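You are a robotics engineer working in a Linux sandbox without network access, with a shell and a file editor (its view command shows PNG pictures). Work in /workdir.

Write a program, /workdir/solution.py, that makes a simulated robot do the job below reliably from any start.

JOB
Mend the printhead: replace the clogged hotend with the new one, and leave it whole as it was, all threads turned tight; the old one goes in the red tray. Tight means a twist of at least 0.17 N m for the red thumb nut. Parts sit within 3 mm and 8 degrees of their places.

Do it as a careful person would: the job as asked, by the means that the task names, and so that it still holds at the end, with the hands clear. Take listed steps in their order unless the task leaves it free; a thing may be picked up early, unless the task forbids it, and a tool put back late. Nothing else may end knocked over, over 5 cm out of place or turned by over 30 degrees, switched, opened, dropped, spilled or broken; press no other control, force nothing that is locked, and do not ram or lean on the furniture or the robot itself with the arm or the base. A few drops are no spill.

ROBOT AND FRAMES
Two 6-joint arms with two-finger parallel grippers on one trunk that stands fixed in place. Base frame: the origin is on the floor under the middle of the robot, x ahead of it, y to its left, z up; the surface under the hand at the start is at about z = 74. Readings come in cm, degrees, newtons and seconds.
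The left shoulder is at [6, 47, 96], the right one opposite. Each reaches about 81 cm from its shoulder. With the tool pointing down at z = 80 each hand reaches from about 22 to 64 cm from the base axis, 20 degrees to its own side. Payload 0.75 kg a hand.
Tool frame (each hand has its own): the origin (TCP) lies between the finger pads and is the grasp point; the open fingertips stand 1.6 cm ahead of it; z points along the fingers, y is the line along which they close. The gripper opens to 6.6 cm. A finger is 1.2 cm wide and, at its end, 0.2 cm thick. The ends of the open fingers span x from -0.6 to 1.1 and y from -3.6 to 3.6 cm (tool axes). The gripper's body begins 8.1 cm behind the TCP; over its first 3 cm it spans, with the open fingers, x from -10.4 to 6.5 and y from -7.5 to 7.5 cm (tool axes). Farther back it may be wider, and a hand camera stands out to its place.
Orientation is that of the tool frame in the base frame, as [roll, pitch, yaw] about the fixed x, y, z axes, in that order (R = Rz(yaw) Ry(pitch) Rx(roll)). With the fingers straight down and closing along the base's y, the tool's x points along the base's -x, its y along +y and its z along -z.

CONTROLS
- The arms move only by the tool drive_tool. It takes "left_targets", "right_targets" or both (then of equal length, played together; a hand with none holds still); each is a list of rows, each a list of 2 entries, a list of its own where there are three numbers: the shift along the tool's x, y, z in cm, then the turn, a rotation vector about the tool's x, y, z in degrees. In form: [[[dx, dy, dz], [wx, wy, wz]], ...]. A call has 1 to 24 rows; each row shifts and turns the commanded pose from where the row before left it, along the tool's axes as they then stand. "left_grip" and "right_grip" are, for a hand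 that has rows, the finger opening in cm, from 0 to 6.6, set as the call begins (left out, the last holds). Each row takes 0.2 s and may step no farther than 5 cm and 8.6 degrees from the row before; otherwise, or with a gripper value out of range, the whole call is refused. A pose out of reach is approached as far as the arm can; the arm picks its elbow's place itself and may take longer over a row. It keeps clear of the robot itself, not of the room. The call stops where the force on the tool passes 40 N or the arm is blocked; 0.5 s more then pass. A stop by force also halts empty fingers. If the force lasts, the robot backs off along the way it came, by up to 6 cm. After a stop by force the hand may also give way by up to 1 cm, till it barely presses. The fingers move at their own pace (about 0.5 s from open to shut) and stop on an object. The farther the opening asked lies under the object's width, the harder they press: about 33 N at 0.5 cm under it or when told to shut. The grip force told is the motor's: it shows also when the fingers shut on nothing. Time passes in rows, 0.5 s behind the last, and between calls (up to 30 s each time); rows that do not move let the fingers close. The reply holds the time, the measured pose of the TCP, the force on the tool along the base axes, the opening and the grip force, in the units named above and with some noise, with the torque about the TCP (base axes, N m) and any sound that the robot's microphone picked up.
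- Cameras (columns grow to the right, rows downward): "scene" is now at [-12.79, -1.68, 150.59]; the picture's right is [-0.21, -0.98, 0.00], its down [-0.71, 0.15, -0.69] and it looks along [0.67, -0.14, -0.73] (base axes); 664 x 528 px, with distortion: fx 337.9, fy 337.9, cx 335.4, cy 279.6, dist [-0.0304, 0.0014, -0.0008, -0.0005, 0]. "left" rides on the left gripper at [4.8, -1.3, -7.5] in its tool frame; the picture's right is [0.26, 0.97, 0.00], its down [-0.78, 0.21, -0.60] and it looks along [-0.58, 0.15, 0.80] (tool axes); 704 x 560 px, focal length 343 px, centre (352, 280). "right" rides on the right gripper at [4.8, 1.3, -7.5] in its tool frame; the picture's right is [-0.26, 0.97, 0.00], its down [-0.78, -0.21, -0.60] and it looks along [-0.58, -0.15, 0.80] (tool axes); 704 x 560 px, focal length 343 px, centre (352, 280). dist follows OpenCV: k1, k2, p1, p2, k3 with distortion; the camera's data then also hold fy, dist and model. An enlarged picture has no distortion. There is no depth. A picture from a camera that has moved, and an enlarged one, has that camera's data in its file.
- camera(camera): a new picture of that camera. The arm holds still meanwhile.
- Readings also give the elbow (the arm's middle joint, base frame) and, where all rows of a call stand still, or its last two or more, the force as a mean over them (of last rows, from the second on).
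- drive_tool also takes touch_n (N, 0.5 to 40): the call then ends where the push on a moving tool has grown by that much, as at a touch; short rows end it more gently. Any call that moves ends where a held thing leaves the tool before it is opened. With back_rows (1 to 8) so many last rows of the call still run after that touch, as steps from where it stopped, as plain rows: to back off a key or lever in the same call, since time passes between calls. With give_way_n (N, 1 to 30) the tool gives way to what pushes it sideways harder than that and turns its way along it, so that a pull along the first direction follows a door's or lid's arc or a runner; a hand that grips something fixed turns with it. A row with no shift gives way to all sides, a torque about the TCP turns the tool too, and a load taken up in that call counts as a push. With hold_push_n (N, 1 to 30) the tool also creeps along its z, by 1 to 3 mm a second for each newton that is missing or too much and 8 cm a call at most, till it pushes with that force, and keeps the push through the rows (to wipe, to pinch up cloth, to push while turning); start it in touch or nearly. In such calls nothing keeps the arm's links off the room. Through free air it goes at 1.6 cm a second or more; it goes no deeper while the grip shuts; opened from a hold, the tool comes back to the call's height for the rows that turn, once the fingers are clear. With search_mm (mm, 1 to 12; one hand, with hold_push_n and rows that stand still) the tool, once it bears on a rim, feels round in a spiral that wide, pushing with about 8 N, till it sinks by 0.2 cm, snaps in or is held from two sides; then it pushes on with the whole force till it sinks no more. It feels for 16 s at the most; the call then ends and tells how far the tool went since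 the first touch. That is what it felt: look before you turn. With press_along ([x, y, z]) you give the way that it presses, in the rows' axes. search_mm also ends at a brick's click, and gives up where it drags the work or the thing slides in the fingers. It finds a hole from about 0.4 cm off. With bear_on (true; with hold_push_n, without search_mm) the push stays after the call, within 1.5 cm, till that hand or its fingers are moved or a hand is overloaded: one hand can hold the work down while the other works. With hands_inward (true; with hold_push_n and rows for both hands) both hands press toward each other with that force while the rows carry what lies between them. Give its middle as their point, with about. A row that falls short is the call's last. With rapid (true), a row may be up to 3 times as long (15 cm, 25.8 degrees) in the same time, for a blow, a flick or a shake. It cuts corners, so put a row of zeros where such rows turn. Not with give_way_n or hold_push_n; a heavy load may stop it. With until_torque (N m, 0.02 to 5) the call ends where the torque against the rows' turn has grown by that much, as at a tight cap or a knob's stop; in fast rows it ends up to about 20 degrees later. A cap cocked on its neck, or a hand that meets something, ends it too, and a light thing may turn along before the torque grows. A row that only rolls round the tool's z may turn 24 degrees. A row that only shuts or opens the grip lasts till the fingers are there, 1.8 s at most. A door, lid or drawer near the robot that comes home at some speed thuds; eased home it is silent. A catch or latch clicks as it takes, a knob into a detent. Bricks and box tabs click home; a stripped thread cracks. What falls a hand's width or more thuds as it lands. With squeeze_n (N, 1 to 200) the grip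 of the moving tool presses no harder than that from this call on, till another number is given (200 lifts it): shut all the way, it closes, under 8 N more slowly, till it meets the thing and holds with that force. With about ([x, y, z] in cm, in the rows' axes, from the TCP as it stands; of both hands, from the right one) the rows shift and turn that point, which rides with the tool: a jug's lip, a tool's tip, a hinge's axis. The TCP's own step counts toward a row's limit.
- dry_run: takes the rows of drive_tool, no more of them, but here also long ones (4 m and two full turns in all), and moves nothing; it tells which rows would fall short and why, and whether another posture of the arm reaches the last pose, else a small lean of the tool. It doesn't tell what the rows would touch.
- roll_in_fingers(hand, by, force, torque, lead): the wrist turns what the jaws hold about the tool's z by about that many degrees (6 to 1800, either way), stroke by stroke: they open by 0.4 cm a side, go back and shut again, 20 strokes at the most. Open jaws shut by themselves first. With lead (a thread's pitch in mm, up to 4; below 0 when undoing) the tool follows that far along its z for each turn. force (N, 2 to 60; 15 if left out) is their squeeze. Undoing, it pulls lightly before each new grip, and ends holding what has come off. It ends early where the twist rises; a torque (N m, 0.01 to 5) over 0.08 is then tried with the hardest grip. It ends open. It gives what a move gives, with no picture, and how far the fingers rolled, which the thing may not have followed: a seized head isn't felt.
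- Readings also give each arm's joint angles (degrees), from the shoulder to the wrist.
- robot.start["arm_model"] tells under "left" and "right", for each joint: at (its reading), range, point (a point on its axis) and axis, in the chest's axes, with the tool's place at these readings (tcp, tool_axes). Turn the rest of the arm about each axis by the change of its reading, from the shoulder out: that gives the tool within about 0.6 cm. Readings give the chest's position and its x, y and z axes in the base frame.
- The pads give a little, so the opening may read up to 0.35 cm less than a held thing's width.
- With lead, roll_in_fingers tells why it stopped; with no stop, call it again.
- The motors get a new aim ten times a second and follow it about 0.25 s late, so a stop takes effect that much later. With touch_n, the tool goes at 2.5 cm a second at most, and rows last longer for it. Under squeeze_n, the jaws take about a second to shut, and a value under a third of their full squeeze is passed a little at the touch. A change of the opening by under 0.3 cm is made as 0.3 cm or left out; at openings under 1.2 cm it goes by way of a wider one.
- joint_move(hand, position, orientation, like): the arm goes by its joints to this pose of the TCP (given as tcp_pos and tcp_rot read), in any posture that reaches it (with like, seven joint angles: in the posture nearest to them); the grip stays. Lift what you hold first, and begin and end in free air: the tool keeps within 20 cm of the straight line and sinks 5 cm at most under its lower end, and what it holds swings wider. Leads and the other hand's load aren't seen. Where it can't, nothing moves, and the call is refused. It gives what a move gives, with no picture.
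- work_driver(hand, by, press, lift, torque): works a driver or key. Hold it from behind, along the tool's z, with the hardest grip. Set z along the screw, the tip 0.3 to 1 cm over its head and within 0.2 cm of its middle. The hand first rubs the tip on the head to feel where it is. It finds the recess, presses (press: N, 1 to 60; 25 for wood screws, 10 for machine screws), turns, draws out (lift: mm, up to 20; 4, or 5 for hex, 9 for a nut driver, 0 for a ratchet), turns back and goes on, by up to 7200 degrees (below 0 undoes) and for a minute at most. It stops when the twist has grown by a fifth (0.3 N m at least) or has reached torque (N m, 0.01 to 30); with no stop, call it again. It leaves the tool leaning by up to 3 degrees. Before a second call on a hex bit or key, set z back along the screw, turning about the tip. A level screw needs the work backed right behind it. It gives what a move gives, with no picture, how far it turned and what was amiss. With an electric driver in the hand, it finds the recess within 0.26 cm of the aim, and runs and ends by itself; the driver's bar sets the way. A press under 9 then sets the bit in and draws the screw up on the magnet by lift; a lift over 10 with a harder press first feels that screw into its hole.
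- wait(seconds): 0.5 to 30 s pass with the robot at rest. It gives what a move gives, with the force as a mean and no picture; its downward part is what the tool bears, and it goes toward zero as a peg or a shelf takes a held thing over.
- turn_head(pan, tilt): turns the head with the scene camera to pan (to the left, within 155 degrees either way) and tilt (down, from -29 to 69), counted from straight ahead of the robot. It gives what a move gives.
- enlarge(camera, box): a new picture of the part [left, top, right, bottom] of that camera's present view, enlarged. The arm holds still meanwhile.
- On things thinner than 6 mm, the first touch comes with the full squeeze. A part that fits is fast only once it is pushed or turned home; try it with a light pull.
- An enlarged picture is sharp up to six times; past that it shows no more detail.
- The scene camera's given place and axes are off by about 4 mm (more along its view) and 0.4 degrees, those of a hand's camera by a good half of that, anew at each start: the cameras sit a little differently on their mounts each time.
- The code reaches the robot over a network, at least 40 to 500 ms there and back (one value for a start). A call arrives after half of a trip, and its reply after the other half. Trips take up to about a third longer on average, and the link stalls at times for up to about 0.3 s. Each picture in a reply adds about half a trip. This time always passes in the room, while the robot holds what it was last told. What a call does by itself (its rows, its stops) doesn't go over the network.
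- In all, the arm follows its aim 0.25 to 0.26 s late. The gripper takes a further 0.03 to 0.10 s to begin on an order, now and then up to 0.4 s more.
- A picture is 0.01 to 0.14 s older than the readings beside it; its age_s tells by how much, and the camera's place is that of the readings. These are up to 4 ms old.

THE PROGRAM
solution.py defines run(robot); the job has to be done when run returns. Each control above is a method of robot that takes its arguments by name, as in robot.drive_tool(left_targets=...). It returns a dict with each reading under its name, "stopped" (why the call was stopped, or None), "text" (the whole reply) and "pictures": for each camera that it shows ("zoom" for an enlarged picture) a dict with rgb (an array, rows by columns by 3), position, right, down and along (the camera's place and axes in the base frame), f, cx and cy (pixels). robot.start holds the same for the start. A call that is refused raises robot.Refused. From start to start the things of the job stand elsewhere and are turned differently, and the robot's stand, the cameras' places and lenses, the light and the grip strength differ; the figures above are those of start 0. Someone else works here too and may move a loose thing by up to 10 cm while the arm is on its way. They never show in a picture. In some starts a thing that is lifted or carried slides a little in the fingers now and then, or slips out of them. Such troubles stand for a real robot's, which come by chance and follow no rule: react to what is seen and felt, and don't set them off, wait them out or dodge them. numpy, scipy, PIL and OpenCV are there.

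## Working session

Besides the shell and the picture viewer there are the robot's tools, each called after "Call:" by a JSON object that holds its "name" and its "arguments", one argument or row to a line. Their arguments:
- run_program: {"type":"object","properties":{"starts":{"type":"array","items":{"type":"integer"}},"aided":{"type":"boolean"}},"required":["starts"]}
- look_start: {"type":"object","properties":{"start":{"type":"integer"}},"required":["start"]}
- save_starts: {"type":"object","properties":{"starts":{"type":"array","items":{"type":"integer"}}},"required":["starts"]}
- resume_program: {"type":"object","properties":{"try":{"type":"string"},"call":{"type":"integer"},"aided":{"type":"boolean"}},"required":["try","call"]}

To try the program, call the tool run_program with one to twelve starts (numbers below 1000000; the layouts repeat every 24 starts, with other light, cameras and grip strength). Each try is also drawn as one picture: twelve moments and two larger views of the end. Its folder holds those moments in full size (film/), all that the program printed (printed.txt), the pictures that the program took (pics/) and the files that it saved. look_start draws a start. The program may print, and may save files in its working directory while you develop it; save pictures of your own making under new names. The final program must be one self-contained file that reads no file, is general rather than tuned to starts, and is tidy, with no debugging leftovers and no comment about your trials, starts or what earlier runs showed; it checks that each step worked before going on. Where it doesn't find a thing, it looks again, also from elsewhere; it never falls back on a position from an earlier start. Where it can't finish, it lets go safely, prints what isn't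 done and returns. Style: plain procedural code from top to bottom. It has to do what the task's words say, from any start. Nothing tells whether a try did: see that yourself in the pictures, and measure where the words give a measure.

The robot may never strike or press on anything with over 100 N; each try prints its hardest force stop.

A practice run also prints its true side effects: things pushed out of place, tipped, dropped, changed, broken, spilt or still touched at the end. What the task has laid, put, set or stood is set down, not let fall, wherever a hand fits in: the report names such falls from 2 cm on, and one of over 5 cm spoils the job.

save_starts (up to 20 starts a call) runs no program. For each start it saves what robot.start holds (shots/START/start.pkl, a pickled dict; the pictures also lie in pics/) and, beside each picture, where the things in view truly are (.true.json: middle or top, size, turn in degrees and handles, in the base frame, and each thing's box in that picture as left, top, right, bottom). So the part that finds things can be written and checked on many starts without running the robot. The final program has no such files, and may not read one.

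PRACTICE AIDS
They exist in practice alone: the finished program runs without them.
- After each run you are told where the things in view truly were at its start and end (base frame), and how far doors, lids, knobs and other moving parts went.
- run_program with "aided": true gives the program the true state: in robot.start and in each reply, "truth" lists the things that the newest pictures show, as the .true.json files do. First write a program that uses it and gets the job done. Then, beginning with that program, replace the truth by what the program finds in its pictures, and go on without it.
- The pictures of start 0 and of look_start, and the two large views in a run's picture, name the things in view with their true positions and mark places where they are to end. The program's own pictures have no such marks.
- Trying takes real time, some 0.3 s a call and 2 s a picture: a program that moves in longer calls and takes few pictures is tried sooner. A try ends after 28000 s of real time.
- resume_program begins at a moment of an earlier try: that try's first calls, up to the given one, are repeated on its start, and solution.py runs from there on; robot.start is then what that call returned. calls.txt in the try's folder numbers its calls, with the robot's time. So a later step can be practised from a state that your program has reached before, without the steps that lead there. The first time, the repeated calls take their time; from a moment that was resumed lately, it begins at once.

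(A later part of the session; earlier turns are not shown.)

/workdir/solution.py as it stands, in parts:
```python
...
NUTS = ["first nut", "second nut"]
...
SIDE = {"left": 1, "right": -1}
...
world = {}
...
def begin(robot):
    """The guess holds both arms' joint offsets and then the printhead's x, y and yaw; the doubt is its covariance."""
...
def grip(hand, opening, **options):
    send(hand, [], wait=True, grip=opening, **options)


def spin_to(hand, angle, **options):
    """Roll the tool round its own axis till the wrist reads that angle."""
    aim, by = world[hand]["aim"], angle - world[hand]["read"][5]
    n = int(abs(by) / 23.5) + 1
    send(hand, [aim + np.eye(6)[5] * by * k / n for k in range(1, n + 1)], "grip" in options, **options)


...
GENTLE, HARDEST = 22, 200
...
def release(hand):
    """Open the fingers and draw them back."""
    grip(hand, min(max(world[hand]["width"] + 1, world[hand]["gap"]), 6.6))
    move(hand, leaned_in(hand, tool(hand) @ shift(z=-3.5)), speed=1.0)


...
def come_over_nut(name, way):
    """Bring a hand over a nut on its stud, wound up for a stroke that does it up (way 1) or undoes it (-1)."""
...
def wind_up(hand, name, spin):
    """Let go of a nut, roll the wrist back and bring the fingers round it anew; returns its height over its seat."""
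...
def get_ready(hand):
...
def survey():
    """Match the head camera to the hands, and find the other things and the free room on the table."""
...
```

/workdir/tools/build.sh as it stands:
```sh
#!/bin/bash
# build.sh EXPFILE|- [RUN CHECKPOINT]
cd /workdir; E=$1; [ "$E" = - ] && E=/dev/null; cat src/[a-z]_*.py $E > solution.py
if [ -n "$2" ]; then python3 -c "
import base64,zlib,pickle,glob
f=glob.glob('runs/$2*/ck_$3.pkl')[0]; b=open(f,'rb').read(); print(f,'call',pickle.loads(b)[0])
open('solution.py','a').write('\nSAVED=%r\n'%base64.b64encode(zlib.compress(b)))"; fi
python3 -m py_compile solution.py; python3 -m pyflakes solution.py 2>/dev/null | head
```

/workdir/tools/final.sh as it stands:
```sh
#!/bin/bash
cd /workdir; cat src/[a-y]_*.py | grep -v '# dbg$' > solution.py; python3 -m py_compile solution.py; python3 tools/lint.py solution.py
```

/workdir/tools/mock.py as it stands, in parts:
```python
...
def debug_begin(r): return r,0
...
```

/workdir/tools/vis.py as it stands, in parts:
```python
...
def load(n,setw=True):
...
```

```bash
cd /workdir && ls -t exp | head; cat tools/yaw.py; ls -d runs/035*; tail -40 runs/035*/solution.py | cut -c1-200 | grep -v SAVED; grep -v -E "off |guess|measure" runs/035*/log.txt | tail -60 | sed -e 's/  */ /g' | cut -c1-150
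```

```text
e40.py
break.py
drop.py
drop.tpl
e15.py
e14.py
e13.py
e12.py
e11.py
e10.py
# printhead yaw/position changes between pictures
import glob,pickle,sys,re,numpy as np
for d in sorted(sum((glob.glob('/workdir/runs/'+g) for g in sys.argv[1:]),[])):
    step={};s=1
    for l in open(d+'/log.txt'):
        m=re.search(r'\[p(\d+)\]',l)
        if m: step[int(m.group(1))]=(s,l.split()[0])
        m=re.search(r'checkpoint step(\d+)',l)
        if m: s=int(m.group(1))+1
    G={n:pickle.load(open(d+'/p%03d.pkl'%n,'rb'))['world']['guess'][12:] for n in step}
    out=[]
    for n in sorted(G)[:-1]:
        e=G[n+1]-G[n]
        if step[n][0]>3 and abs(e[2])>3: out.append('s%d@%s:%.0f'%(*step[n],e[2]))
    print(d.split('/')[-1],*out)
runs/035_start55
    P = seen_from(pic) @ T
    log("   measure", name, things[name]["on"], share, "innov", gap_between(expected, T), ("home", gap_between(head_pose() @ HOMES[name], P).round(2).tolist()) if name in HOMES and norm(gap_between(he
class Counted:
    def __init__(self, robot, n=0):
        self.robot, self.n, self.start, self.Refused, self.last = robot, n, robot.start, robot.Refused, robot.start
    def __getattr__(self, name):
        def call(**k):
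            self.n += 1
            r = getattr(self.robot, name)(**k)
            self.last = dict(self.last, **r)
            return r
        return call
DONE = [0]
def checkpoint(name, done=None):
    if done: DONE[0] = done
    pickle.dump((world["robot"].n, COUNT[0], dict(plain_world(), done=DONE[0]), things), open("ck_%s.pkl" % name.replace(" ", "_"), "wb"))
    log("== checkpoint", name, "cpu %.0f" % time.process_time(), STEPS[done - 1][0] if done else "")
def debug_begin(robot):
    restore(robot); DONE[0] = world["done"]
    return world["robot"], DONE[0]
def restore(robot):
    set_world(dict(w, robot=Counted(robot, n)), t)

def run(robot):
    robot, done = debug_begin(robot)
    for name in NUTS:
        hand = come_over_nut(name, -1)
        spin = -60 * SIDE[hand]
        wind_up(hand, name, spin)
        grip(hand, 0, squeeze_n=HARDEST)
        out = []
        for k in range(16):
            spin_to(hand, world[hand]["read"][5] + 4 * SIDE[hand])
            out.append("%.0f:%.2f" % (world[hand]["read"][5] - spin, world[hand]["twist"]))
        print(name, hand, *out)
        release(hand)

 401 591.9 l 4 {'left_grip': 6.6} pos [41.15 14.29 87.21] spin -64 F [7.1, -7.4, -1.1] Tz -0.04 gap 6.60 0N 
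 402 593.9 l 6 {'left_grip': 3.25} pos [41.17 14.4 87.19] spin -163 F [6.2, -4.5, -1.9] Tz -0.02 gap 3.30 0N 
 403 593.9 [p086]
 404 595.1 l 1 pos [41.45 14.9 84.32] spin -163 F [1.7, -0.5, 2.8] Tz 0.00 gap 3.30 0N 
 405 596.5 l 4 {'left_grip': 3.25} pos [41.5 15.02 86. ] spin -163 F [1.3, -1.8, -4.0] Tz 0.00 gap 3.30 0N 
 406 598.1 l 5 pos [41.55 15.02 86.27] spin -60 F [0.9, -0.8, -4.0] Tz 0.02 gap 3.30 0N 
 407 598.1 [p087]
 408 599.7 l 1 pos [41.36 14.76 83.98] spin -59 F [-1.6, 1.1, 1.8] Tz 0.03 gap 3.30 0N 
 409 601.1 l 4 pos [41.46 14.85 82.49] spin -60 F [0.8, -1.5, 3.7] Tz -0.07 gap 3.30 0N 
 410 602.1 l 1 {'squeeze_n': 200, 'left_grip': 0.0} pos [41.45 14.86 82.43] spin -60 F [-3.7, 2.0, 2.3] Tz 0.02 gap 2.18 33N 
 411 602.9 l 1 pos [41.42 14.87 82.41] spin -58 F [-3.9, 3.8, 2.8] Tz -0.25 gap 2.18 33N 
 412 603.7 l 1 pos [41.41 14.87 82.41] spin -54 F [-3.1, 3.5, 2.3] Tz -0.23 gap 2.18 33N 
 413 604.5 l 1 pos [41.41 14.86 82.41] spin -49 F [-3.1, 3.2, 4.5] Tz -0.22 gap 2.18 33N 
 414 605.4 l 1 pos [41.4 14.87 82.41] spin -45 F [-4.1, 2.3, 4.8] Tz -0.18 gap 2.18 33N 
 415 606.2 l 1 pos [41.39 14.86 82.4 ] spin -41 F [-3.2, 3.4, 4.5] Tz -0.13 gap 2.18 33N 
 416 607.0 l 1 pos [41.38 14.87 82.41] spin -37 F [-5.8, 4.2, 4.0] Tz -0.07 gap 2.18 33N 
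 417 607.9 l 1 pos [41.37 14.87 82.41] spin -32 F [-4.2, 2.7, 3.5] Tz -0.10 gap 2.18 33N 
 418 608.7 l 1 pos [41.37 14.87 82.4 ] spin -29 F [-3.5, 4.2, 6.2] Tz -0.06 gap 2.18 33N 
 419 609.5 l 1 pos [41.37 14.87 82.4 ] spin -25 F [-5.1, 2.9, 5.3] Tz -0.06 gap 2.18 33N 
 420 610.3 l 1 pos [41.36 14.86 82.4 ] spin -21 F [-4.7, 2.6, 6.2] Tz -0.05 gap 2.18 33N 
 421 611.1 l 1 pos [41.35 14.85 82.4 ] spin -17 F [-3.6, 2.2, 5.5] Tz -0.02 gap 2.18 33N 
 422 611.9 l 1 pos [41.34 14.85 82.4 ] spin -13 F [-3.8, 3.4, 6.7] Tz -0.08 gap 2.18 33N 
 423 612.7 l 1 pos [41.34 14.84 82.4 ] spin -8 F [-4.8, 4.0, 7.3] Tz -0.07 gap 2.18 33N 
 424 613.5 l 1 pos [41.33 14.84 82.4 ] spin -4 F [-3.1, 3.6, 7.5] Tz -0.07 gap 2.18 33N 
 425 614.3 l 1 pos [41.33 14.83 82.4 ] spin -0 F [-0.2, 0.0, 9.6] Tz -0.04 gap 2.18 33N 
 426 615.4 l 1 pos [41.32 14.82 82.41] spin 3 F [-2.5, 1.3, 9.2] Tz -0.06 gap 2.18 33N 
 427 616.4 l 1 {'left_grip': 3.25} pos [41.34 14.81 82.37] spin 4 F [-0.3, -0.1, 2.8] Tz 0.01 gap 3.26 0N 
 428 618.0 l 5 pos [41.35 14.89 85.91] spin 4 F [1.1, 0.0, -4.2] Tz 0.01 gap 3.26 0N 
 429 619.7 l 5 {'left_grip': 6.6} pos [44.22 9.47 86.78] spin 4 F [-7.7, 7.3, -0.6] Tz 0.00 gap 6.60 0N 
 430 622.3 l 9 {'left_grip': 3.25} pos [44.27 9.38 86.74] spin -163 F [-5.6, 6.7, -0.4] Tz 0.01 gap 3.26 0N 
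 431 622.3 [p088]
 432 623.5 l 1 pos [44.13 9.1 84.46] spin -163 F [0.9, -0.9, 2.3] Tz 0.00 gap 3.26 0N 
 433 624.9 l 4 {'left_grip': 3.25} pos [44.19 8.93 86.24] spin -163 F [4.6, -3.3, -3.9] Tz 0.02 gap 3.26 0N 
 434 626.5 l 5 pos [44.1 8.97 86.27] spin -60 F [0.8, -0.2, -3.6] Tz 0.04 gap 3.26 0N 
 435 626.5 [p089]
 436 627.7 l 1 pos [43.93 9.13 83.95] spin -60 F [0.7, -1.1, 2.9] Tz -0.02 gap 3.26 0N 
 437 629.1 l 4 pos [43.94 9.12 82.37] spin -60 F [1.3, -0.4, 2.2] Tz -0.02 gap 3.26 0N 
 438 630.1 l 1 {'squeeze_n': 200, 'left_grip': 0.0} pos [43.96 9.12 82.36] spin -60 F [2.1, -2.3, 4.5] Tz -0.02 gap 2.18 33N 
 439 631.0 l 1 pos [43.97 9.12 82.36] spin -58 F [-1.3, 2.2, 4.3] Tz -0.37 gap 2.18 33N 
 440 631.8 l 1 pos [43.96 9.11 82.36] spin -54 F [-5.6, 5.9, 5.0] Tz -0.33 gap 2.18 33N 
 441 632.6 l 1 pos [43.96 9.11 82.36] spin -49 F [-4.2, 4.1, 3.8] Tz -0.25 gap 2.18 33N 
 442 633.4 l 1 pos [43.95 9.12 82.36] spin -45 F [-5.3, 5.9, 5.8] Tz -0.25 gap 2.18 33N 
 443 634.2 l 1 pos [43.95 9.12 82.36] spin -41 F [-6.0, 5.4, 4.6] Tz -0.22 gap 2.18 32N 
 444 635.0 l 1 pos [43.94 9.12 82.36] spin -36 F [-4.2, 5.0, 4.7] Tz -0.14 gap 2.18 34N 
 445 635.8 l 1 pos [43.94 9.11 82.36] spin -33 F [-2.1, 2.6, 3.8] Tz -0.11 gap 2.18 33N 
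 446 636.7 l 1 pos [43.94 9.11 82.35] spin -28 F [-2.0, 1.0, 3.3] Tz -0.02 gap 2.18 33N 
 447 637.5 l 1 pos [43.94 9.11 82.35] spin -24 F [-2.1, 3.1, 5.3] Tz -0.09 gap 2.18 32N 
 448 638.3 l 1 pos [43.93 9.11 82.35] spin -20 F [-2.8, 2.6, 5.3] Tz -0.06 gap 2.18 33N 
 449 639.1 l 1 pos [43.93 9.11 82.35] spin -16 F [-6.5, 5.2, 6.0] Tz -0.06 gap 2.18 33N 
 450 639.9 l 1 pos [43.92 9.11 82.36] spin -12 F [-7.5, 6.3, 4.6] Tz -0.02 gap 2.18 33N 
 451 640.8 l 1 pos [43.92 9.11 82.36] spin -8 F [-1.6, 1.2, 4.8] Tz -0.06 gap 2.18 33N 
 452 641.6 l 1 pos [43.92 9.11 82.36] spin -4 F [-2.0, 1.9, 4.6] Tz -0.05 gap 2.18 34N 
 453 642.4 l 1 pos [43.91 9.11 82.35] spin -0 F [-6.0, 5.0, 4.3] Tz -0.03 gap 2.18 33N 
 454 643.2 l 1 pos [43.91 9.1 82.36] spin 4 F [-0.6, 1.2, 5.1] Tz -0.07 gap 2.18 33N 
 455 644.0 l 1 {'left_grip': 3.25} pos [43.88 9.07 82.3 ] spin 4 F [2.1, -0.6, 3.0] Tz 0.00 gap 3.26 0N 
 456 645.6 l 5 pos [43.91 9.11 85.8 ] spin 5 F [1.9, -1.3, -4.1] Tz 0.01 gap 3.26 0N 
```

```bash
cd /workdir && cat > exp/break2.py <<'E'

def run(robot):
    robot = debug_begin(robot)[0]
    begin(robot)
    get_ready("left")
    survey()
    for name in NUTS:
        hand = come_over_nut(name, -1)
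        spin = -60 * SIDE[hand]
        wind_up(hand, name, spin - 12 * SIDE[hand])
        free = []
        for k in range(3):
            spin_to(hand, world[hand]["read"][5] + 4 * SIDE[hand])
            free.append("%.2f" % world[hand]["twist"])
        grip(hand, 0, squeeze_n=HARDEST)
        out = []
        for k in range(14):
            spin_to(hand, world[hand]["read"][5] + 4 * SIDE[hand])
            out.append("%.0f:%.2f" % (world[hand]["read"][5] - spin, world[hand]["twist"]))
        print(name, hand, "free", *free, "|", *out)
        release(hand)
E
tools/build.sh exp/break2.py
```

```text
(no output)
```

Call:
{"name": "resume_program", "arguments": {
  "try": "043_start115",
  "call": 532
}}

```text
start 115: the program crashed; ended at 941 s after 0 calls; force stops 0; side effects: none; picture: runs/044_start115/film.png
truly, at the start (base frame, cm): printhead middle [46.3, 8.0, 77.1], turned -96.0 degrees; new hotend middle [47.8, 35.0, 75.7], turned -151.0 degrees; fan cover middle [46.2, 8.1, 78.1], turned -96.0 degrees; red thumb nut middle [48.0, 11.0, 80.6], turned -96.0 degrees; red thumb nut middle [47.4, 4.8, 80.6], turned -96.0 degrees; clogged hotend middle [45.4, 8.1, 77.4], turned -96.0 degrees; red tray top [46.3, -13.2, 74.4], turned -64.0 degrees; red tray middle [46.3, -13.2, 75.2], turned -64.0 degrees; spares board middle [44.1, 36.1, 75.1], turned -77.0 degrees
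truly, at the end (base frame, cm): printhead middle [44.3, 9.6, 77.1], turned -98.0 degrees; new hotend middle [43.4, 9.7, 77.4], turned -98.0 degrees; fan cover middle [44.2, 9.5, 78.1], turned -97.0 degrees; red thumb nut middle [46.1, 12.5, 80.6], turned 96.0 degrees; red thumb nut middle [45.3, 6.3, 80.6], turned 110.0 degrees; clogged hotend middle [46.4, -13.1, 75.5], turned 131.0 degrees; red tray top [46.3, -13.2, 74.4], turned -64.0 degrees; spares board middle [44.1, 36.1, 75.1], turned -77.0 degrees; red tray middle [46.3, -13.2, 75.2], turned -64.0 degrees
Traceback (most recent call last):
  File "solution.py", line 1913, in run
    begin(robot)
    ~~~~~^^^^^^^
  File "solution.py", line 438, in begin
    world[hand] = {"mount": MOUNT[hand], "lens": robot.start["pictures"][hand], "width": 0.0,
                                                 ~~~~~~~~~~~~~~~~~~~~~~~^^^^^^
KeyError: 'left'
```

```bash
cd /workdir && python3 - <<'E'
s=open('exp/break2.py').read()
s=s.replace("    begin(robot)\n","    robot.start = dict(robot.wait(seconds=0.5), pictures={h: robot.camera(camera=h)['pictures'][h] for h in SIDE})\n    begin(robot)\n")
open('exp/break2.py','w').write(s)
E
tools/build.sh exp/break2.py
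```

```text
(no output)
```

Call:
{"name": "resume_program", "arguments": {
  "try": "043_start115",
  "call": 532
}}

```text
start 115: the program crashed; ended at 1094 s after 70 calls; force stops 0; side effects: none; picture: runs/045_start115/film.png
truly, at the start (base frame, cm): printhead middle [46.3, 8.0, 77.1], turned -96.0 degrees; new hotend middle [47.8, 35.0, 75.7], turned -151.0 degrees; fan cover middle [46.2, 8.1, 78.1], turned -96.0 degrees; red thumb nut middle [48.0, 11.0, 80.6], turned -96.0 degrees; red thumb nut middle [47.4, 4.8, 80.6], turned -96.0 degrees; clogged hotend middle [45.4, 8.1, 77.4], turned -96.0 degrees; red tray top [46.3, -13.2, 74.4], turned -64.0 degrees; red tray middle [46.3, -13.2, 75.2], turned -64.0 degrees; spares board middle [44.1, 36.1, 75.1], turned -77.0 degrees
truly, at the end (base frame, cm): printhead middle [44.3, 9.6, 77.1], turned -98.0 degrees; new hotend middle [43.4, 9.7, 77.4], turned -98.0 degrees; fan cover middle [44.2, 9.5, 78.1], turned -97.0 degrees; red thumb nut middle [46.1, 12.5, 80.6], turned 96.0 degrees; red thumb nut middle [45.3, 6.3, 80.6], turned 110.0 degrees; clogged hotend middle [46.4, -13.1, 75.5], turned 131.0 degrees; red tray top [46.3, -13.2, 74.4], turned -64.0 degrees; spares board middle [44.1, 36.1, 75.1], turned -77.0 degrees; red tray middle [46.3, -13.2, 75.2], turned -64.0 degrees
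Traceback (most recent call last):
  File "solution.py", line 1916, in run
    survey()
    ~~~~~~^^
  File "solution.py", line 1778, in survey
    find(name)
    ~~~~^^^^^^
  File "solution.py", line 1015, in find
    raise GiveUp(f"the {name} is nowhere to be seen")
<run_path>.GiveUp: the new hotend is nowhere to be seen
```

```bash
cd /workdir && sed -i '/^    survey()$/d' exp/break2.py && tools/build.sh exp/break2.py
```

```text
(no output)
```

Call:
{"name": "resume_program", "arguments": {
  "try": "043_start115",
  "call": 532
}}

```text
start 115: the program ran to its end; ended at 1045 s after 73 calls; force stops 0; side effects: none; picture: runs/046_start115/film.png
truly, at the start (base frame, cm): printhead middle [46.3, 8.0, 77.1], turned -96.0 degrees; new hotend middle [47.8, 35.0, 75.7], turned -151.0 degrees; fan cover middle [46.2, 8.1, 78.1], turned -96.0 degrees; red thumb nut middle [48.0, 11.0, 80.6], turned -96.0 degrees; red thumb nut middle [47.4, 4.8, 80.6], turned -96.0 degrees; clogged hotend middle [45.4, 8.1, 77.4], turned -96.0 degrees; red tray top [46.3, -13.2, 74.4], turned -64.0 degrees; red tray middle [46.3, -13.2, 75.2], turned -64.0 degrees; spares board middle [44.1, 36.1, 75.1], turned -77.0 degrees
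truly, at the end (base frame, cm): printhead middle [44.3, 9.6, 77.1], turned -97.0 degrees; new hotend middle [43.4, 9.7, 77.4], turned -97.0 degrees; fan cover middle [44.2, 9.5, 78.1], turned -97.0 degrees; red thumb nut middle [46.1, 12.5, 80.6], turned 147.0 degrees; red thumb nut middle [45.3, 6.3, 80.6], turned 168.0 degrees; clogged hotend middle [46.4, -13.1, 75.5], turned 131.0 degrees; red tray top [46.3, -13.2, 74.4], turned -64.0 degrees; red tray middle [46.3, -13.2, 75.2], turned -64.0 degrees; printhead leaflet middle [77.8, 10.2, 87.3], turned -75.0 degrees; spares board middle [44.1, 36.1, 75.1], turned -77.0 degrees
first nut left free 0.01 0.00 0.02 | 3:-0.21 7:-0.22 11:-0.20 16:-0.12 20:-0.07 24:-0.07 28:-0.02 32:-0.06 36:-0.02 40:0.03 44:-0.02 48:-0.01 52:0.01 56:-0.01
second nut left free -0.02 -0.02 0.02 | 2:-0.28 6:-0.26 11:-0.13 15:-0.12 19:-0.09 24:-0.02 28:-0.03 32:-0.02 35:-0.05 40:-0.02 44:0.03 48:-0.01 51:-0.03 55:-0.03
```

Call:
{"name": "resume_program", "arguments": {
  "try": "043_start116",
  "call": 515
}}

```text
start 116: the program ran to its end; ended at 909 s after 74 calls; force stops 0; side effects: none; picture: runs/047_start116/film.png
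truly, at the start (base frame, cm): printhead middle [37.6, 8.5, 77.1], turned -110.0 degrees; new hotend middle [51.0, 26.8, 75.7], turned 29.0 degrees; fan cover middle [37.5, 8.5, 78.1], turned -110.0 degrees; red thumb nut middle [40.0, 10.9, 80.6], turned -110.0 degrees; red thumb nut middle [37.8, 5.1, 80.6], turned -110.0 degrees; clogged hotend middle [36.7, 8.8, 77.4], turned -110.0 degrees; red tray top [44.8, -12.9, 74.4], turned -125.0 degrees; spares board middle [43.9, 35.5, 75.1], turned -89.0 degrees; red tray middle [44.8, -12.9, 75.2], turned -125.0 degrees; printhead leaflet middle [76.8, 16.6, 87.3], turned -95.0 degrees
truly, at the end (base frame, cm): printhead middle [37.4, 8.6, 77.1], turned -108.0 degrees; new hotend middle [36.5, 8.9, 77.4], turned -108.0 degrees; fan cover middle [37.3, 8.6, 78.1], turned -108.0 degrees; red thumb nut middle [39.7, 11.1, 80.6], turned 145.0 degrees; red thumb nut middle [37.7, 5.3, 80.6], turned 125.0 degrees; clogged hotend middle [45.0, -12.6, 75.5], turned -125.0 degrees; red tray top [44.8, -12.9, 74.4], turned -125.0 degrees; red tray middle [44.8, -12.9, 75.2], turned -125.0 degrees; spares board middle [44.0, 35.5, 75.1], turned -89.0 degrees; printhead leaflet middle [76.8, 16.6, 87.3], turned -95.0 degrees
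first nut left free -0.07 0.04 -0.05 | 3:-0.18 7:-0.25 11:-0.24 15:-0.15 20:-0.10 24:-0.10 28:-0.05 32:-0.10 36:-0.06 40:-0.06 44:-0.02 48:-0.02 52:-0.04 56:-0.01
second nut left free 0.02 -0.04 0.03 | 2:-0.34 6:-0.29 10:-0.19 15:-0.14 19:-0.13 23:-0.10 27:-0.08 32:-0.05 35:-0.07 39:-0.06 43:-0.10 47:-0.05 52:-0.06 55:-0.07
```

```bash
cd /workdir && tools/final.sh && cmp solution.py old/final_3.py && echo same
```

```text
unused top []
1820 lines
same
```

Call:
{"name": "run_program", "arguments": {
  "starts": [123,124,125,126,127,128,129,130,131,132,133,134]
}}

```text
start 123: the program ran to its end; ended at 675 s after 468 calls; force stops 0; side effects: none; picture: runs/048_start123/film.png
truly, at the start (base frame, cm): printhead middle [37.6, 6.3, 77.1], turned -123.0 degrees; new hotend middle [43.3, 37.4, 75.7], turned -106.0 degrees; fan cover middle [37.5, 6.4, 78.1], turned -123.0 degrees; red thumb nut middle [40.5, 8.1, 80.6], turned -123.0 degrees; red thumb nut middle [37.1, 2.9, 80.6], turned -123.0 degrees; clogged hotend middle [36.8, 6.8, 77.4], turned -123.0 degrees; red tray top [47.8, -14.4, 74.4], turned -101.0 degrees; red tray middle [47.8, -14.4, 75.2], turned -101.0 degrees; spares board middle [43.4, 36.4, 75.1], turned -96.0 degrees; printhead leaflet middle [73.0, 14.7, 87.3], turned -104.0 degrees
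truly, at the end (base frame, cm): printhead middle [37.5, 6.6, 77.1], turned -123.0 degrees; new hotend middle [36.7, 7.0, 77.4], turned -122.0 degrees; fan cover middle [37.4, 6.6, 78.1], turned -123.0 degrees; red thumb nut middle [40.3, 8.4, 80.6], turned 28.0 degrees; red thumb nut middle [37.0, 3.2, 80.6], turned 61.0 degrees; clogged hotend middle [48.0, -14.6, 75.5], turned -101.0 degrees; red tray top [47.8, -14.4, 74.4], turned -101.0 degrees; spares board middle [43.4, 36.4, 75.1], turned -96.0 degrees; orange t-shirt middle [61.1, -52.2, 77.6], its own corners (two of the hem, then the upper outer ends) [[61.6, -60.1, 74.5], [60.7, -52.9, 74.5], [70.9, -47.2, 74.5], [53.4, -57.7, 74.5]], the middle of its top edge [63.4, -43.8, 74.9], 21% lying open; red tray middle [47.8, -14.4, 75.2], turned -101.0 degrees; laundry bin middle [62.0, -52.5, 78.2], turned 0.0 degrees
The printhead is mended.

start 124: the program ran to its end; ended at 751 s after 514 calls; force stops 0; side effects: none; picture: runs/048_start124/film.png
truly, at the start (base frame, cm): printhead middle [40.8, -1.1, 77.1], turned -42.0 degrees; new hotend middle [46.0, 24.2, 75.7], turned 175.0 degrees; fan cover middle [40.7, -1.3, 78.1], turned -42.0 degrees; red thumb nut middle [39.5, 2.0, 80.6], turned -42.0 degrees; red thumb nut middle [44.1, -2.2, 80.6], turned -42.0 degrees; clogged hotend middle [40.2, -1.9, 77.4], turned -42.0 degrees; red tray top [50.2, -23.0, 74.4], turned -96.0 degrees; red tray middle [50.2, -23.0, 75.2], turned -96.0 degrees; spares board middle [46.4, 27.0, 75.1], turned -82.0 degrees
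truly, at the end (base frame, cm): printhead middle [39.8, -0.7, 77.1], turned -40.0 degrees; new hotend middle [39.2, -1.5, 77.4], turned -39.0 degrees; fan cover middle [39.7, -0.8, 78.1], turned -40.0 degrees; red thumb nut middle [38.3, 2.4, 80.6], turned 153.0 degrees; red thumb nut middle [43.1, -1.6, 80.6], turned 161.0 degrees; clogged hotend middle [50.2, -22.6, 75.5], turned -67.0 degrees; red tray top [50.2, -23.0, 74.4], turned -96.0 degrees; spares board middle [46.5, 27.0, 75.1], turned -82.0 degrees; red tray middle [50.2, -23.0, 75.2], turned -96.0 degrees
The printhead is mended.

start 125: the program ran to its end; ended at 841 s after 575 calls; force stops 0; side effects: none; picture: runs/048_start125/film.png
truly, at the start (base frame, cm): printhead middle [50.6, 10.3, 77.1], turned -109.0 degrees; new hotend middle [54.7, 26.7, 75.7], turned 146.0 degrees; fan cover middle [50.4, 10.4, 78.1], turned -109.0 degrees; red thumb nut middle [52.9, 12.8, 80.6], turned -109.0 degrees; red thumb nut middle [50.9, 6.9, 80.6], turned -109.0 degrees; clogged hotend middle [49.7, 10.6, 77.4], turned -109.0 degrees; red tray top [54.8, -10.6, 74.4], turned -71.0 degrees; spares board middle [49.8, 36.6, 75.1], turned -93.0 degrees; red tray middle [54.8, -10.6, 75.2], turned -71.0 degrees
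truly, at the end (base frame, cm): printhead middle [50.6, 10.3, 77.1], turned -111.0 degrees; new hotend middle [49.7, 10.6, 77.4], turned -111.0 degrees; fan cover middle [50.5, 10.3, 78.1], turned -111.0 degrees; red thumb nut middle [53.1, 12.7, 80.6], turned 95.0 degrees; red thumb nut middle [50.8, 6.9, 80.6], turned 148.0 degrees; clogged hotend middle [53.8, -10.7, 75.5], turned -161.0 degrees; red tray top [54.7, -10.7, 74.4], turned -71.0 degrees; spares board middle [49.8, 36.6, 75.1], turned -93.0 degrees
Trying again: the old hotend is not where it was.
Trying again: the second nut has shifted in the fingers.
The printhead is mended.

start 126: the program ran to its end; ended at 754 s after 558 calls; force stops 0; side effects: none; picture: runs/048_start126/film.png
truly, at the start (base frame, cm): printhead middle [44.9, 5.0, 77.1], turned -109.0 degrees; new hotend middle [47.6, 26.6, 75.7], turned -51.0 degrees; fan cover middle [44.8, 5.0, 78.1], turned -109.0 degrees; red thumb nut middle [47.3, 7.4, 80.6], turned -109.0 degrees; red thumb nut middle [45.2, 1.6, 80.6], turned -109.0 degrees; clogged hotend middle [44.0, 5.3, 77.4], turned -109.0 degrees; red tray top [48.4, -17.4, 74.4], turned -108.0 degrees; spares board middle [42.5, 34.7, 75.1], turned -103.0 degrees; red tray middle [48.4, -17.4, 75.2], turned -108.0 degrees; printhead leaflet middle [70.6, 3.8, 87.3], turned -93.0 degrees
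truly, at the end (base frame, cm): printhead middle [44.8, 5.0, 77.1], turned -109.0 degrees; new hotend middle [43.9, 5.3, 77.4], turned -109.0 degrees; fan cover middle [44.7, 5.0, 78.1], turned -109.0 degrees; red thumb nut middle [47.1, 7.5, 80.6], turned 86.0 degrees; red thumb nut middle [45.1, 1.6, 80.6], turned 84.0 degrees; clogged hotend middle [48.7, -17.5, 75.5], turned 131.0 degrees; red tray top [48.5, -17.4, 74.4], turned -108.0 degrees; spares board middle [42.5, 34.7, 75.1], turned -103.0 degrees; orange t-shirt middle [61.1, -52.2, 77.6], its own corners (two of the hem, then the upper outer ends) [[61.5, -60.1, 74.5], [60.7, -52.9, 74.5], [70.9, -47.3, 74.5], [53.4, -57.7, 74.5]], the middle of its top edge [63.3, -43.8, 74.9], 21% lying open; red tray middle [48.5, -17.4, 75.2], turned -108.0 degrees; laundry bin middle [62.0, -52.5, 78.2], turned 0.0 degrees
The printhead is mended.

start 127: the program ran to its end; ended at 658 s after 438 calls; force stops 0; side effects: none; picture: runs/048_start127/film.png
truly, at the start (base frame, cm): printhead middle [42.2, 11.0, 77.1], turned -68.0 degrees; new hotend middle [43.7, 41.9, 75.7], turned -30.0 degrees; fan cover middle [42.1, 10.9, 78.1], turned -68.0 degrees; red thumb nut middle [42.4, 14.4, 80.6], turned -68.0 degrees; red thumb nut middle [44.7, 8.6, 80.6], turned -68.0 degrees; clogged hotend middle [41.3, 10.6, 77.4], turned -68.0 degrees; red tray top [39.6, -8.5, 74.4], turned -83.0 degrees; spares board middle [47.5, 42.4, 75.1], turned -103.0 degrees; red tray middle [39.6, -8.5, 75.2], turned -83.0 degrees
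truly, at the end (base frame, cm): printhead middle [42.1, 11.0, 77.1], turned -66.0 degrees; new hotend middle [41.3, 10.6, 77.4], turned -65.0 degrees; fan cover middle [42.0, 10.9, 78.1], turned -66.0 degrees; red thumb nut middle [42.1, 14.4, 80.6], turned 124.0 degrees; red thumb nut middle [44.6, 8.8, 80.6], turned 102.0 degrees; clogged hotend middle [39.5, -5.7, 75.5], turned -98.0 degrees; red tray top [39.6, -8.4, 74.4], turned -83.0 degrees; spares board middle [47.5, 42.4, 75.1], turned -103.0 degrees; orange t-shirt middle [61.1, -47.2, 77.6], its own corners (two of the hem, then the upper outer ends) [[61.5, -55.1, 74.5], [60.7, -47.9, 74.5], [70.9, -42.3, 74.5], [53.4, -52.7, 74.5]], the middle of its top edge [63.3, -38.8, 74.9], 21% lying open; laundry bin middle [62.0, -47.5, 78.2], turned 0.0 degrees
The printhead is mended.

start 128: the program ran to its end; ended at 851 s after 507 calls; force stops 0; side effects: none; picture: runs/048_start128/film.png
truly, at the start (base frame, cm): printhead middle [35.0, -2.0, 77.1], turned -66.0 degrees; new hotend middle [37.5, 22.5, 75.7], turned -29.0 degrees; fan cover middle [34.9, -2.1, 78.1], turned -66.0 degrees; red thumb nut middle [35.0, 1.4, 80.6], turned -66.0 degrees; red thumb nut middle [37.5, -4.3, 80.6], turned -66.0 degrees; clogged hotend middle [34.1, -2.4, 77.4], turned -66.0 degrees; red tray top [45.2, -22.9, 74.4], turned -105.0 degrees; red tray middle [45.2, -22.9, 75.2], turned -105.0 degrees; spares board middle [34.9, 26.9, 75.1], turned -95.0 degrees
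truly, at the end (base frame, cm): printhead middle [35.2, -2.0, 77.1], turned -65.0 degrees; new hotend middle [34.4, -2.5, 77.4], turned -63.0 degrees; fan cover middle [35.1, -2.1, 78.1], turned -64.0 degrees; red thumb nut middle [35.1, 1.4, 80.6], turned 110.0 degrees; red thumb nut middle [37.8, -4.2, 80.6], turned 129.0 degrees; clogged hotend middle [45.3, -23.1, 75.5], turned -89.0 degrees; red tray top [45.2, -22.9, 74.4], turned -105.0 degrees; spares board middle [35.1, 26.8, 75.1], turned -95.0 degrees; red tray middle [45.2, -22.9, 75.2], turned -105.0 degrees; orange t-shirt middle [61.1, -57.2, 77.6], its own corners (two of the hem, then the upper outer ends) [[61.5, -65.1, 74.5], [60.7, -57.9, 74.5], [70.9, -52.3, 74.5], [53.4, -62.7, 74.5]], the middle of its top edge [63.3, -48.8, 74.9], 21% lying open
Trying again: the cover slipped out of the fingers.
The printhead is mended.

start 129: the program ran to its end; ended at 774 s after 550 calls; force stops 0; side effects: none; picture: runs/048_start129/film.png
truly, at the start (base frame, cm): printhead middle [46.4, 8.7, 77.1], turned -121.0 degrees; new hotend middle [53.1, 25.7, 75.7], turned -132.0 degrees; fan cover middle [46.3, 8.7, 78.1], turned -121.0 degrees; red thumb nut middle [49.2, 10.6, 80.6], turned -121.0 degrees; red thumb nut middle [46.0, 5.3, 80.6], turned -121.0 degrees; clogged hotend middle [45.6, 9.1, 77.4], turned -121.0 degrees; red tray top [52.3, -9.0, 74.4], turned -91.0 degrees; spares board middle [45.2, 38.6, 75.1], turned -79.0 degrees; red tray middle [52.3, -9.0, 75.2], turned -91.0 degrees
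truly, at the end (base frame, cm): printhead middle [46.1, 8.8, 77.1], turned -123.0 degrees; new hotend middle [45.2, 9.3, 77.4], turned -122.0 degrees; fan cover middle [46.0, 8.8, 78.1], turned -123.0 degrees; red thumb nut middle [48.9, 10.7, 80.6], turned 47.0 degrees; red thumb nut middle [45.6, 5.4, 80.6], turned 68.0 degrees; clogged hotend middle [52.8, -8.7, 75.5], turned -152.0 degrees; red tray top [52.3, -9.0, 74.4], turned -91.0 degrees; spares board middle [45.2, 38.6, 75.1], turned -79.0 degrees
The printhead is mended.

start 130: the program ran to its end; ended at 773 s after 536 calls; force stops 0; side effects: none; picture: runs/048_start130/film.png
truly, at the start (base frame, cm): printhead middle [46.1, 6.1, 77.1], turned -91.0 degrees; new hotend middle [48.6, 31.3, 75.7], turned 71.0 degrees; fan cover middle [45.9, 6.1, 78.1], turned -91.0 degrees; red thumb nut middle [47.6, 9.2, 80.6], turned -91.0 degrees; red thumb nut middle [47.4, 3.0, 80.6], turned -91.0 degrees; clogged hotend middle [45.1, 6.1, 77.4], turned -91.0 degrees; red tray top [52.4, -14.6, 74.4], turned -77.0 degrees; red tray middle [52.4, -14.6, 75.2], turned -77.0 degrees; spares board middle [51.1, 36.8, 75.1], turned -73.0 degrees
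truly, at the end (base frame, cm): printhead middle [45.2, 5.2, 77.1], turned -92.0 degrees; new hotend middle [44.3, 5.3, 77.4], turned -93.0 degrees; fan cover middle [45.1, 5.2, 78.1], turned -92.0 degrees; red thumb nut middle [46.7, 8.3, 80.6], turned 77.0 degrees; red thumb nut middle [46.5, 2.1, 80.6], turned 89.0 degrees; clogged hotend middle [52.6, -14.5, 75.5], turned -108.0 degrees; red tray top [52.4, -14.6, 74.4], turned -77.0 degrees; spares board middle [51.1, 36.8, 75.1], turned -73.0 degrees
Trying again: the cover slipped out of the fingers.
The printhead is mended.

start 131: the program ran to its end; ended at 840 s after 488 calls; force stops 0; side effects: none; picture: runs/048_start131/film.png
truly, at the start (base frame, cm): printhead middle [40.2, 8.9, 77.1], turned -79.0 degrees; new hotend middle [45.9, 23.8, 75.7], turned -120.0 degrees; fan cover middle [40.1, 8.8, 78.1], turned -79.0 degrees; red thumb nut middle [41.0, 12.2, 80.6], turned -79.0 degrees; red thumb nut middle [42.2, 6.1, 80.6], turned -79.0 degrees; clogged hotend middle [39.3, 8.7, 77.4], turned -79.0 degrees; red tray top [42.8, -11.9, 74.4], turned -115.0 degrees; spares board middle [48.5, 35.9, 75.1], turned -103.0 degrees; red tray middle [42.8, -11.9, 75.2], turned -115.0 degrees; printhead leaflet middle [75.4, 16.6, 87.3], turned -92.0 degrees
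truly, at the end (base frame, cm): printhead middle [40.2, 8.7, 77.1], turned -79.0 degrees; new hotend middle [39.2, 8.5, 77.4], turned -79.0 degrees; fan cover middle [40.1, 8.6, 78.1], turned -79.0 degrees; red thumb nut middle [40.9, 12.0, 80.6], turned 117.0 degrees; red thumb nut middle [42.1, 5.9, 80.6], turned -63.0 degrees; clogged hotend middle [43.1, -11.4, 75.5], turned -115.0 degrees; red tray top [42.8, -12.0, 74.4], turned -115.0 degrees; spares board middle [48.5, 35.9, 75.1], turned -103.0 degrees; orange t-shirt middle [61.1, -47.2, 77.6], its own corners (two of the hem, then the upper outer ends) [[61.6, -55.1, 74.5], [60.7, -47.9, 74.5], [70.9, -42.2, 74.5], [53.4, -52.7, 74.5]], the middle of its top edge [63.4, -38.8, 74.9], 21% lying open; red tray middle [42.8, -12.0, 75.2], turned -115.0 degrees; laundry bin middle [62.0, -47.5, 78.2], turned 0.0 degrees
Trying again: the second nut is not where it was.
The printhead is mended.

start 132: the program ran to its end; ended at 741 s after 474 calls; force stops 0; side effects: none; picture: runs/048_start132/film.png
truly, at the start (base frame, cm): printhead middle [45.2, 11.2, 77.1], turned -131.0 degrees; new hotend middle [53.3, 34.1, 75.7], turned -148.0 degrees; fan cover middle [45.1, 11.3, 78.1], turned -131.0 degrees; red thumb nut middle [48.3, 12.6, 80.6], turned -131.0 degrees; red thumb nut middle [44.2, 7.9, 80.6], turned -131.0 degrees; clogged hotend middle [44.5, 11.8, 77.4], turned -131.0 degrees; red tray top [55.9, -7.8, 74.4], turned -108.0 degrees; spares board middle [45.4, 38.6, 75.1], turned -84.0 degrees; red tray middle [55.9, -7.8, 75.2], turned -108.0 degrees
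truly, at the end (base frame, cm): printhead middle [44.9, 11.4, 77.1], turned -132.0 degrees; new hotend middle [44.2, 12.0, 77.4], turned -131.0 degrees; fan cover middle [44.8, 11.4, 78.1], turned -131.0 degrees; red thumb nut middle [48.0, 12.8, 80.6], turned 68.0 degrees; red thumb nut middle [43.9, 8.1, 80.6], turned 24.0 degrees; clogged hotend middle [54.8, -10.3, 75.5], turned 27.0 degrees; red tray top [55.9, -7.8, 74.4], turned -108.0 degrees; spares board middle [45.6, 38.6, 75.1], turned -84.0 degrees
The printhead is mended.

start 133: the program ran to its end; ended at 889 s after 562 calls; force stops 0; side effects: none; picture: runs/048_start133/film.png
truly, at the start (base frame, cm): printhead middle [30.8, 0.3, 77.1], turned -73.0 degrees; new hotend middle [44.3, 20.8, 75.7], turned 142.0 degrees; fan cover middle [30.7, 0.3, 78.1], turned -73.0 degrees; red thumb nut middle [31.2, 3.7, 80.6], turned -73.0 degrees; red thumb nut middle [33.0, -2.2, 80.6], turned -73.0 degrees; clogged hotend middle [29.9, 0.1, 77.4], turned -73.0 degrees; red tray top [47.2, -16.9, 74.4], turned -84.0 degrees; spares board middle [47.5, 32.8, 75.1], turned -96.0 degrees; red tray middle [47.2, -16.9, 75.2], turned -84.0 degrees; printhead leaflet middle [71.3, -9.6, 87.3], turned -84.0 degrees
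truly, at the end (base frame, cm): printhead middle [30.4, -0.4, 77.1], turned -74.0 degrees; new hotend middle [29.5, -0.6, 77.4], turned -75.0 degrees; fan cover middle [30.3, -0.5, 78.1], turned -74.0 degrees; red thumb nut middle [30.9, 3.0, 80.6], turned 103.0 degrees; red thumb nut middle [32.6, -3.0, 80.6], turned 106.0 degrees; clogged hotend middle [47.4, -16.8, 75.5], turned -98.0 degrees; red tray top [47.2, -16.9, 74.4], turned -84.0 degrees; spares board middle [47.5, 32.8, 75.1], turned -96.0 degrees; red tray middle [47.2, -16.9, 75.2], turned -84.0 degrees; orange t-shirt middle [61.1, -57.2, 77.6], its own corners (two of the hem, then the upper outer ends) [[61.6, -65.1, 74.5], [60.7, -57.9, 74.5], [70.9, -52.2, 74.5], [53.4, -62.7, 74.5]], the middle of its top edge [63.4, -48.8, 74.9], 21% lying open
Trying again: the new hotend does not go into its place.
The printhead is mended.

start 134: the program ran to its end; ended at 765 s after 533 calls; force stops 0; side effects: none; picture: runs/048_start134/film.png
truly, at the start (base frame, cm): printhead middle [39.6, -1.2, 77.1], turned -131.0 degrees; new hotend middle [50.8, 27.2, 75.7], turned -136.0 degrees; fan cover middle [39.5, -1.1, 78.1], turned -131.0 degrees; red thumb nut middle [42.7, 0.2, 80.6], turned -131.0 degrees; red thumb nut middle [38.7, -4.5, 80.6], turned -131.0 degrees; clogged hotend middle [38.9, -0.6, 77.4], turned -131.0 degrees; red tray top [49.5, -19.5, 74.4], turned -103.0 degrees; red tray middle [49.5, -19.5, 75.2], turned -103.0 degrees; spares board middle [47.2, 27.7, 75.1], turned -111.0 degrees; printhead leaflet middle [79.6, -0.5, 87.3], turned -79.0 degrees
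truly, at the end (base frame, cm): printhead middle [39.5, -0.5, 77.1], turned -130.0 degrees; new hotend middle [38.7, 0.1, 77.4], turned -130.0 degrees; fan cover middle [39.4, -0.4, 78.1], turned -130.0 degrees; red thumb nut middle [42.6, 1.0, 80.6], turned 44.0 degrees; red thumb nut middle [38.6, -3.7, 80.6], turned 75.0 degrees; clogged hotend middle [49.8, -19.5, 75.5], turned -163.0 degrees; red tray top [49.5, -19.5, 74.4], turned -103.0 degrees; spares board middle [47.2, 27.7, 75.1], turned -111.0 degrees; red tray middle [49.5, -19.5, 75.2], turned -103.0 degrees
Trying again: the fingers missed the printhead.
The printhead is mended.
```

```bash
cd /workdir; tools/build.sh exp/break2.py; tail -48 runs/048_start125/calls.txt | cut -c1-110
```

```text
528 791.0 s drive_tool
529 791.2 s enlarge
530 792.9 s drive_tool
531 793.8 s drive_tool
532 794.6 s drive_tool
533 795.5 s drive_tool
534 796.6 s drive_tool
535 797.4 s drive_tool
536 798.4 s drive_tool
537 799.3 s drive_tool
538 800.2 s drive_tool
539 801.0 s drive_tool
540 801.9 s drive_tool
541 802.8 s drive_tool
542 803.6 s drive_tool
543 804.5 s drive_tool
544 805.4 s drive_tool
545 806.3 s drive_tool
546 807.2 s drive_tool
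547 808.0 s drive_tool
548 808.9 s drive_tool
549 809.9 s drive_tool
550 811.6 s drive_tool
551 811.7 s enlarge
552 813.3 s drive_tool
553 813.4 s enlarge
554 814.9 s drive_tool
555 815.1 s enlarge
556 816.2 s drive_tool
557 817.9 s drive_tool
558 818.7 s drive_tool
559 819.6 s drive_tool
560 820.8 s drive_tool
561 824.3 s drive_tool
562 826.2 s drive_tool
563 828.4 s drive_tool
564 829.3 s drive_tool
565 830.3 s drive_tool
566 832.0 s drive_tool
567 832.1 s enlarge
568 833.8 s drive_tool
569 837.6 s drive_tool
570 838.8 s turn_head
571 838.9 s camera
572 839.1 s enlarge
573 840.6 s turn_head
574 840.8 s camera
575 841.0 s enlarge
```

Call:
{"name": "resume_program", "arguments": {
  "try": "048_start131",
  "call": 488
}}

```text
start 131: the program ran to its end; ended at 936 s after 73 calls; force stops 0; side effects: none; picture: runs/049_start131/film.png
truly, at the start (base frame, cm): printhead middle [40.2, 8.9, 77.1], turned -79.0 degrees; new hotend middle [45.9, 23.8, 75.7], turned -120.0 degrees; fan cover middle [40.1, 8.8, 78.1], turned -79.0 degrees; red thumb nut middle [41.0, 12.2, 80.6], turned -79.0 degrees; red thumb nut middle [42.2, 6.1, 80.6], turned -79.0 degrees; clogged hotend middle [39.3, 8.7, 77.4], turned -79.0 degrees; red tray top [42.8, -11.9, 74.4], turned -115.0 degrees; spares board middle [48.5, 35.9, 75.1], turned -103.0 degrees; red tray middle [42.8, -11.9, 75.2], turned -115.0 degrees; printhead leaflet middle [75.4, 16.6, 87.3], turned -92.0 degrees
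truly, at the end (base frame, cm): printhead middle [40.1, 8.7, 77.1], turned -78.0 degrees; new hotend middle [39.2, 8.5, 77.4], turned -78.0 degrees; fan cover middle [40.0, 8.7, 78.1], turned -78.0 degrees; red thumb nut middle [40.9, 12.0, 80.6], turned 173.0 degrees; red thumb nut middle [42.1, 6.0, 80.6], turned -7.0 degrees; clogged hotend middle [43.1, -11.4, 75.5], turned -115.0 degrees; red tray top [42.8, -12.0, 74.4], turned -115.0 degrees; red tray middle [42.8, -12.0, 75.2], turned -115.0 degrees; spares board middle [48.5, 35.9, 75.1], turned -103.0 degrees; printhead leaflet middle [75.4, 16.6, 87.3], turned -92.0 degrees; orange t-shirt middle [61.1, -47.2, 77.6], its own corners (two of the hem, then the upper outer ends) [[61.6, -55.1, 74.5], [60.7, -47.9, 74.5], [70.9, -42.2, 74.5], [53.4, -52.7, 74.5]], the middle of its top edge [63.4, -38.8, 74.9], 21% lying open; laundry bin middle [62.0, -47.5, 78.2], turned 0.0 degrees
first nut left free -0.04 -0.02 -0.06 | 2:-0.28 6:-0.27 11:-0.14 15:-0.19 19:-0.02 24:-0.04 28:-0.01 31:-0.06 35:-0.08 39:-0.02 44:-0.04 47:0.00 52:0.03 55:-0.01
second nut left free -0.05 0.03 -0.04 | 2:-0.32 6:-0.26 11:-0.23 15:-0.12 19:-0.14 23:-0.10 27:-0.07 32:-0.08 36:-0.02 40:-0.01 44:-0.04 48:0.00 52:-0.08 56:-0.01
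```

Call:
{"name": "resume_program", "arguments": {
  "try": "048_start125",
  "call": 551
}}

```text
start 125: the program ran to its end; ended at 895 s after 76 calls; force stops 0; side effects: none; picture: runs/050_start125/film.png
truly, at the start (base frame, cm): printhead middle [50.6, 10.3, 77.1], turned -109.0 degrees; new hotend middle [54.7, 26.7, 75.7], turned 146.0 degrees; fan cover middle [50.4, 10.4, 78.1], turned -109.0 degrees; red thumb nut middle [52.9, 12.8, 80.6], turned -109.0 degrees; red thumb nut middle [50.9, 6.9, 80.6], turned -109.0 degrees; clogged hotend middle [49.7, 10.6, 77.4], turned -109.0 degrees; red tray top [54.8, -10.6, 74.4], turned -71.0 degrees; spares board middle [49.8, 36.6, 75.1], turned -93.0 degrees; red tray middle [54.8, -10.6, 75.2], turned -71.0 degrees
truly, at the end (base frame, cm): printhead middle [44.8, 12.4, 77.1], turned -110.0 degrees; new hotend middle [43.9, 12.8, 77.4], turned -110.0 degrees; fan cover middle [44.6, 12.4, 78.1], turned -110.0 degrees; red thumb nut middle [47.1, 14.9, 80.6], turned 151.0 degrees; red thumb nut middle [45.0, 9.0, 80.6], turned -155.0 degrees; clogged hotend middle [53.8, -10.7, 75.5], turned -161.0 degrees; red tray top [54.7, -10.7, 74.4], turned -71.0 degrees; red tray middle [54.7, -10.7, 75.2], turned -71.0 degrees; spares board middle [49.8, 36.6, 75.1], turned -93.0 degrees; printhead leaflet middle [81.3, -1.8, 87.3], turned -91.0 degrees
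first nut left free -0.02 -0.02 -0.04 | 2:-0.24 7:-0.21 11:-0.18 15:-0.15 19:-0.08 23:-0.11 28:-0.01 31:-0.08 35:-0.07 40:-0.03 43:-0.08 47:-0.05 51:-0.07 55:-0.05
second nut left free -0.03 0.00 0.03 | 2:-0.27 6:-0.20 11:-0.13 15:-0.13 19:-0.09 23:-0.06 28:-0.04 31:-0.03 36:-0.04 40:-0.07 43:-0.06 48:0.01 51:-0.06 56:-0.04
```

```bash
cd /workdir && tools/final.sh && cmp solution.py old/final_3.py && cmp solution.py runs/048_start134/solution.py && echo "final in place"; python3 - <<'E'
import glob,json,cv2,numpy as np
ims=[]
for s in range(123,135):
    for f in sorted(glob.glob('runs/048_start%d/pics/*_zoom.json'%s))[::-1]:
        j=json.load(open(f))
        p=j.get('position') or j.get('camera',{}).get('position')
        if p[2]<120 and p[2]>2 or p[2]<1.2:
            im=cv2.resize(cv2.imread(f[:-4]+'png'),(440,350)); cv2.putText(im,str(s),(8,28),0,0.9,(0,255,0),2); ims.append(im); break
cv2.imwrite('view/a.png',np.vstack([np.hstack(ims[k:k+4]) for k in (0,4,8)]))
E
grep -n -i -E "#.*(start [0-9]|run [0-9]|trial|tried|earlier)" solution.py; head -14 solution.py; tail -22 solution.py
```

```text
unused top []
1820 lines
final in place
"""Swap the clogged hotend of a printhead for the new one.

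Lengths are in cm, angles in degrees; poses are 4 x 4 matrices.  The arms' readings are too rough for
this job, so every part is measured in the hand camera by fitting a small solid model to its edges.
"""
import cv2
import numpy as np
from scipy.spatial import ConvexHull
from scipy.spatial.distance import cdist
from scipy.spatial.transform import Rotation

TABLE_Z = 74.0


         ("take off the cover", lay_aside, "cover"), ("put the old hotend in the tray", scrap, "old hotend"),
         ("fit the new hotend", mount, "new hotend"), ("fit the cover", mount, "cover"),
         ("tighten the first nut", screw_on, NUTS[0]), ("tighten the second nut", screw_on, NUTS[1]),
         ("put the printhead back", put_back), ("check the tray", check_tray)]


def run(robot):
    begin(robot)
    for done, (_, step, *arguments) in enumerate(STEPS):
        try:
            persist(step, *arguments)
        except GiveUp as trouble:
            print(f"Stopped: {trouble}. Not done: {', '.join(words for words, *_ in STEPS[done:])}.")
            break
    else:
        print("The printhead is mended.")
    try:
        persist(free_hands)
        for hand in SIDE:
            persist(park, hand)
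    except GiveUp as trouble:
        print(f"The hands could not be drawn clear: {trouble}.")
```

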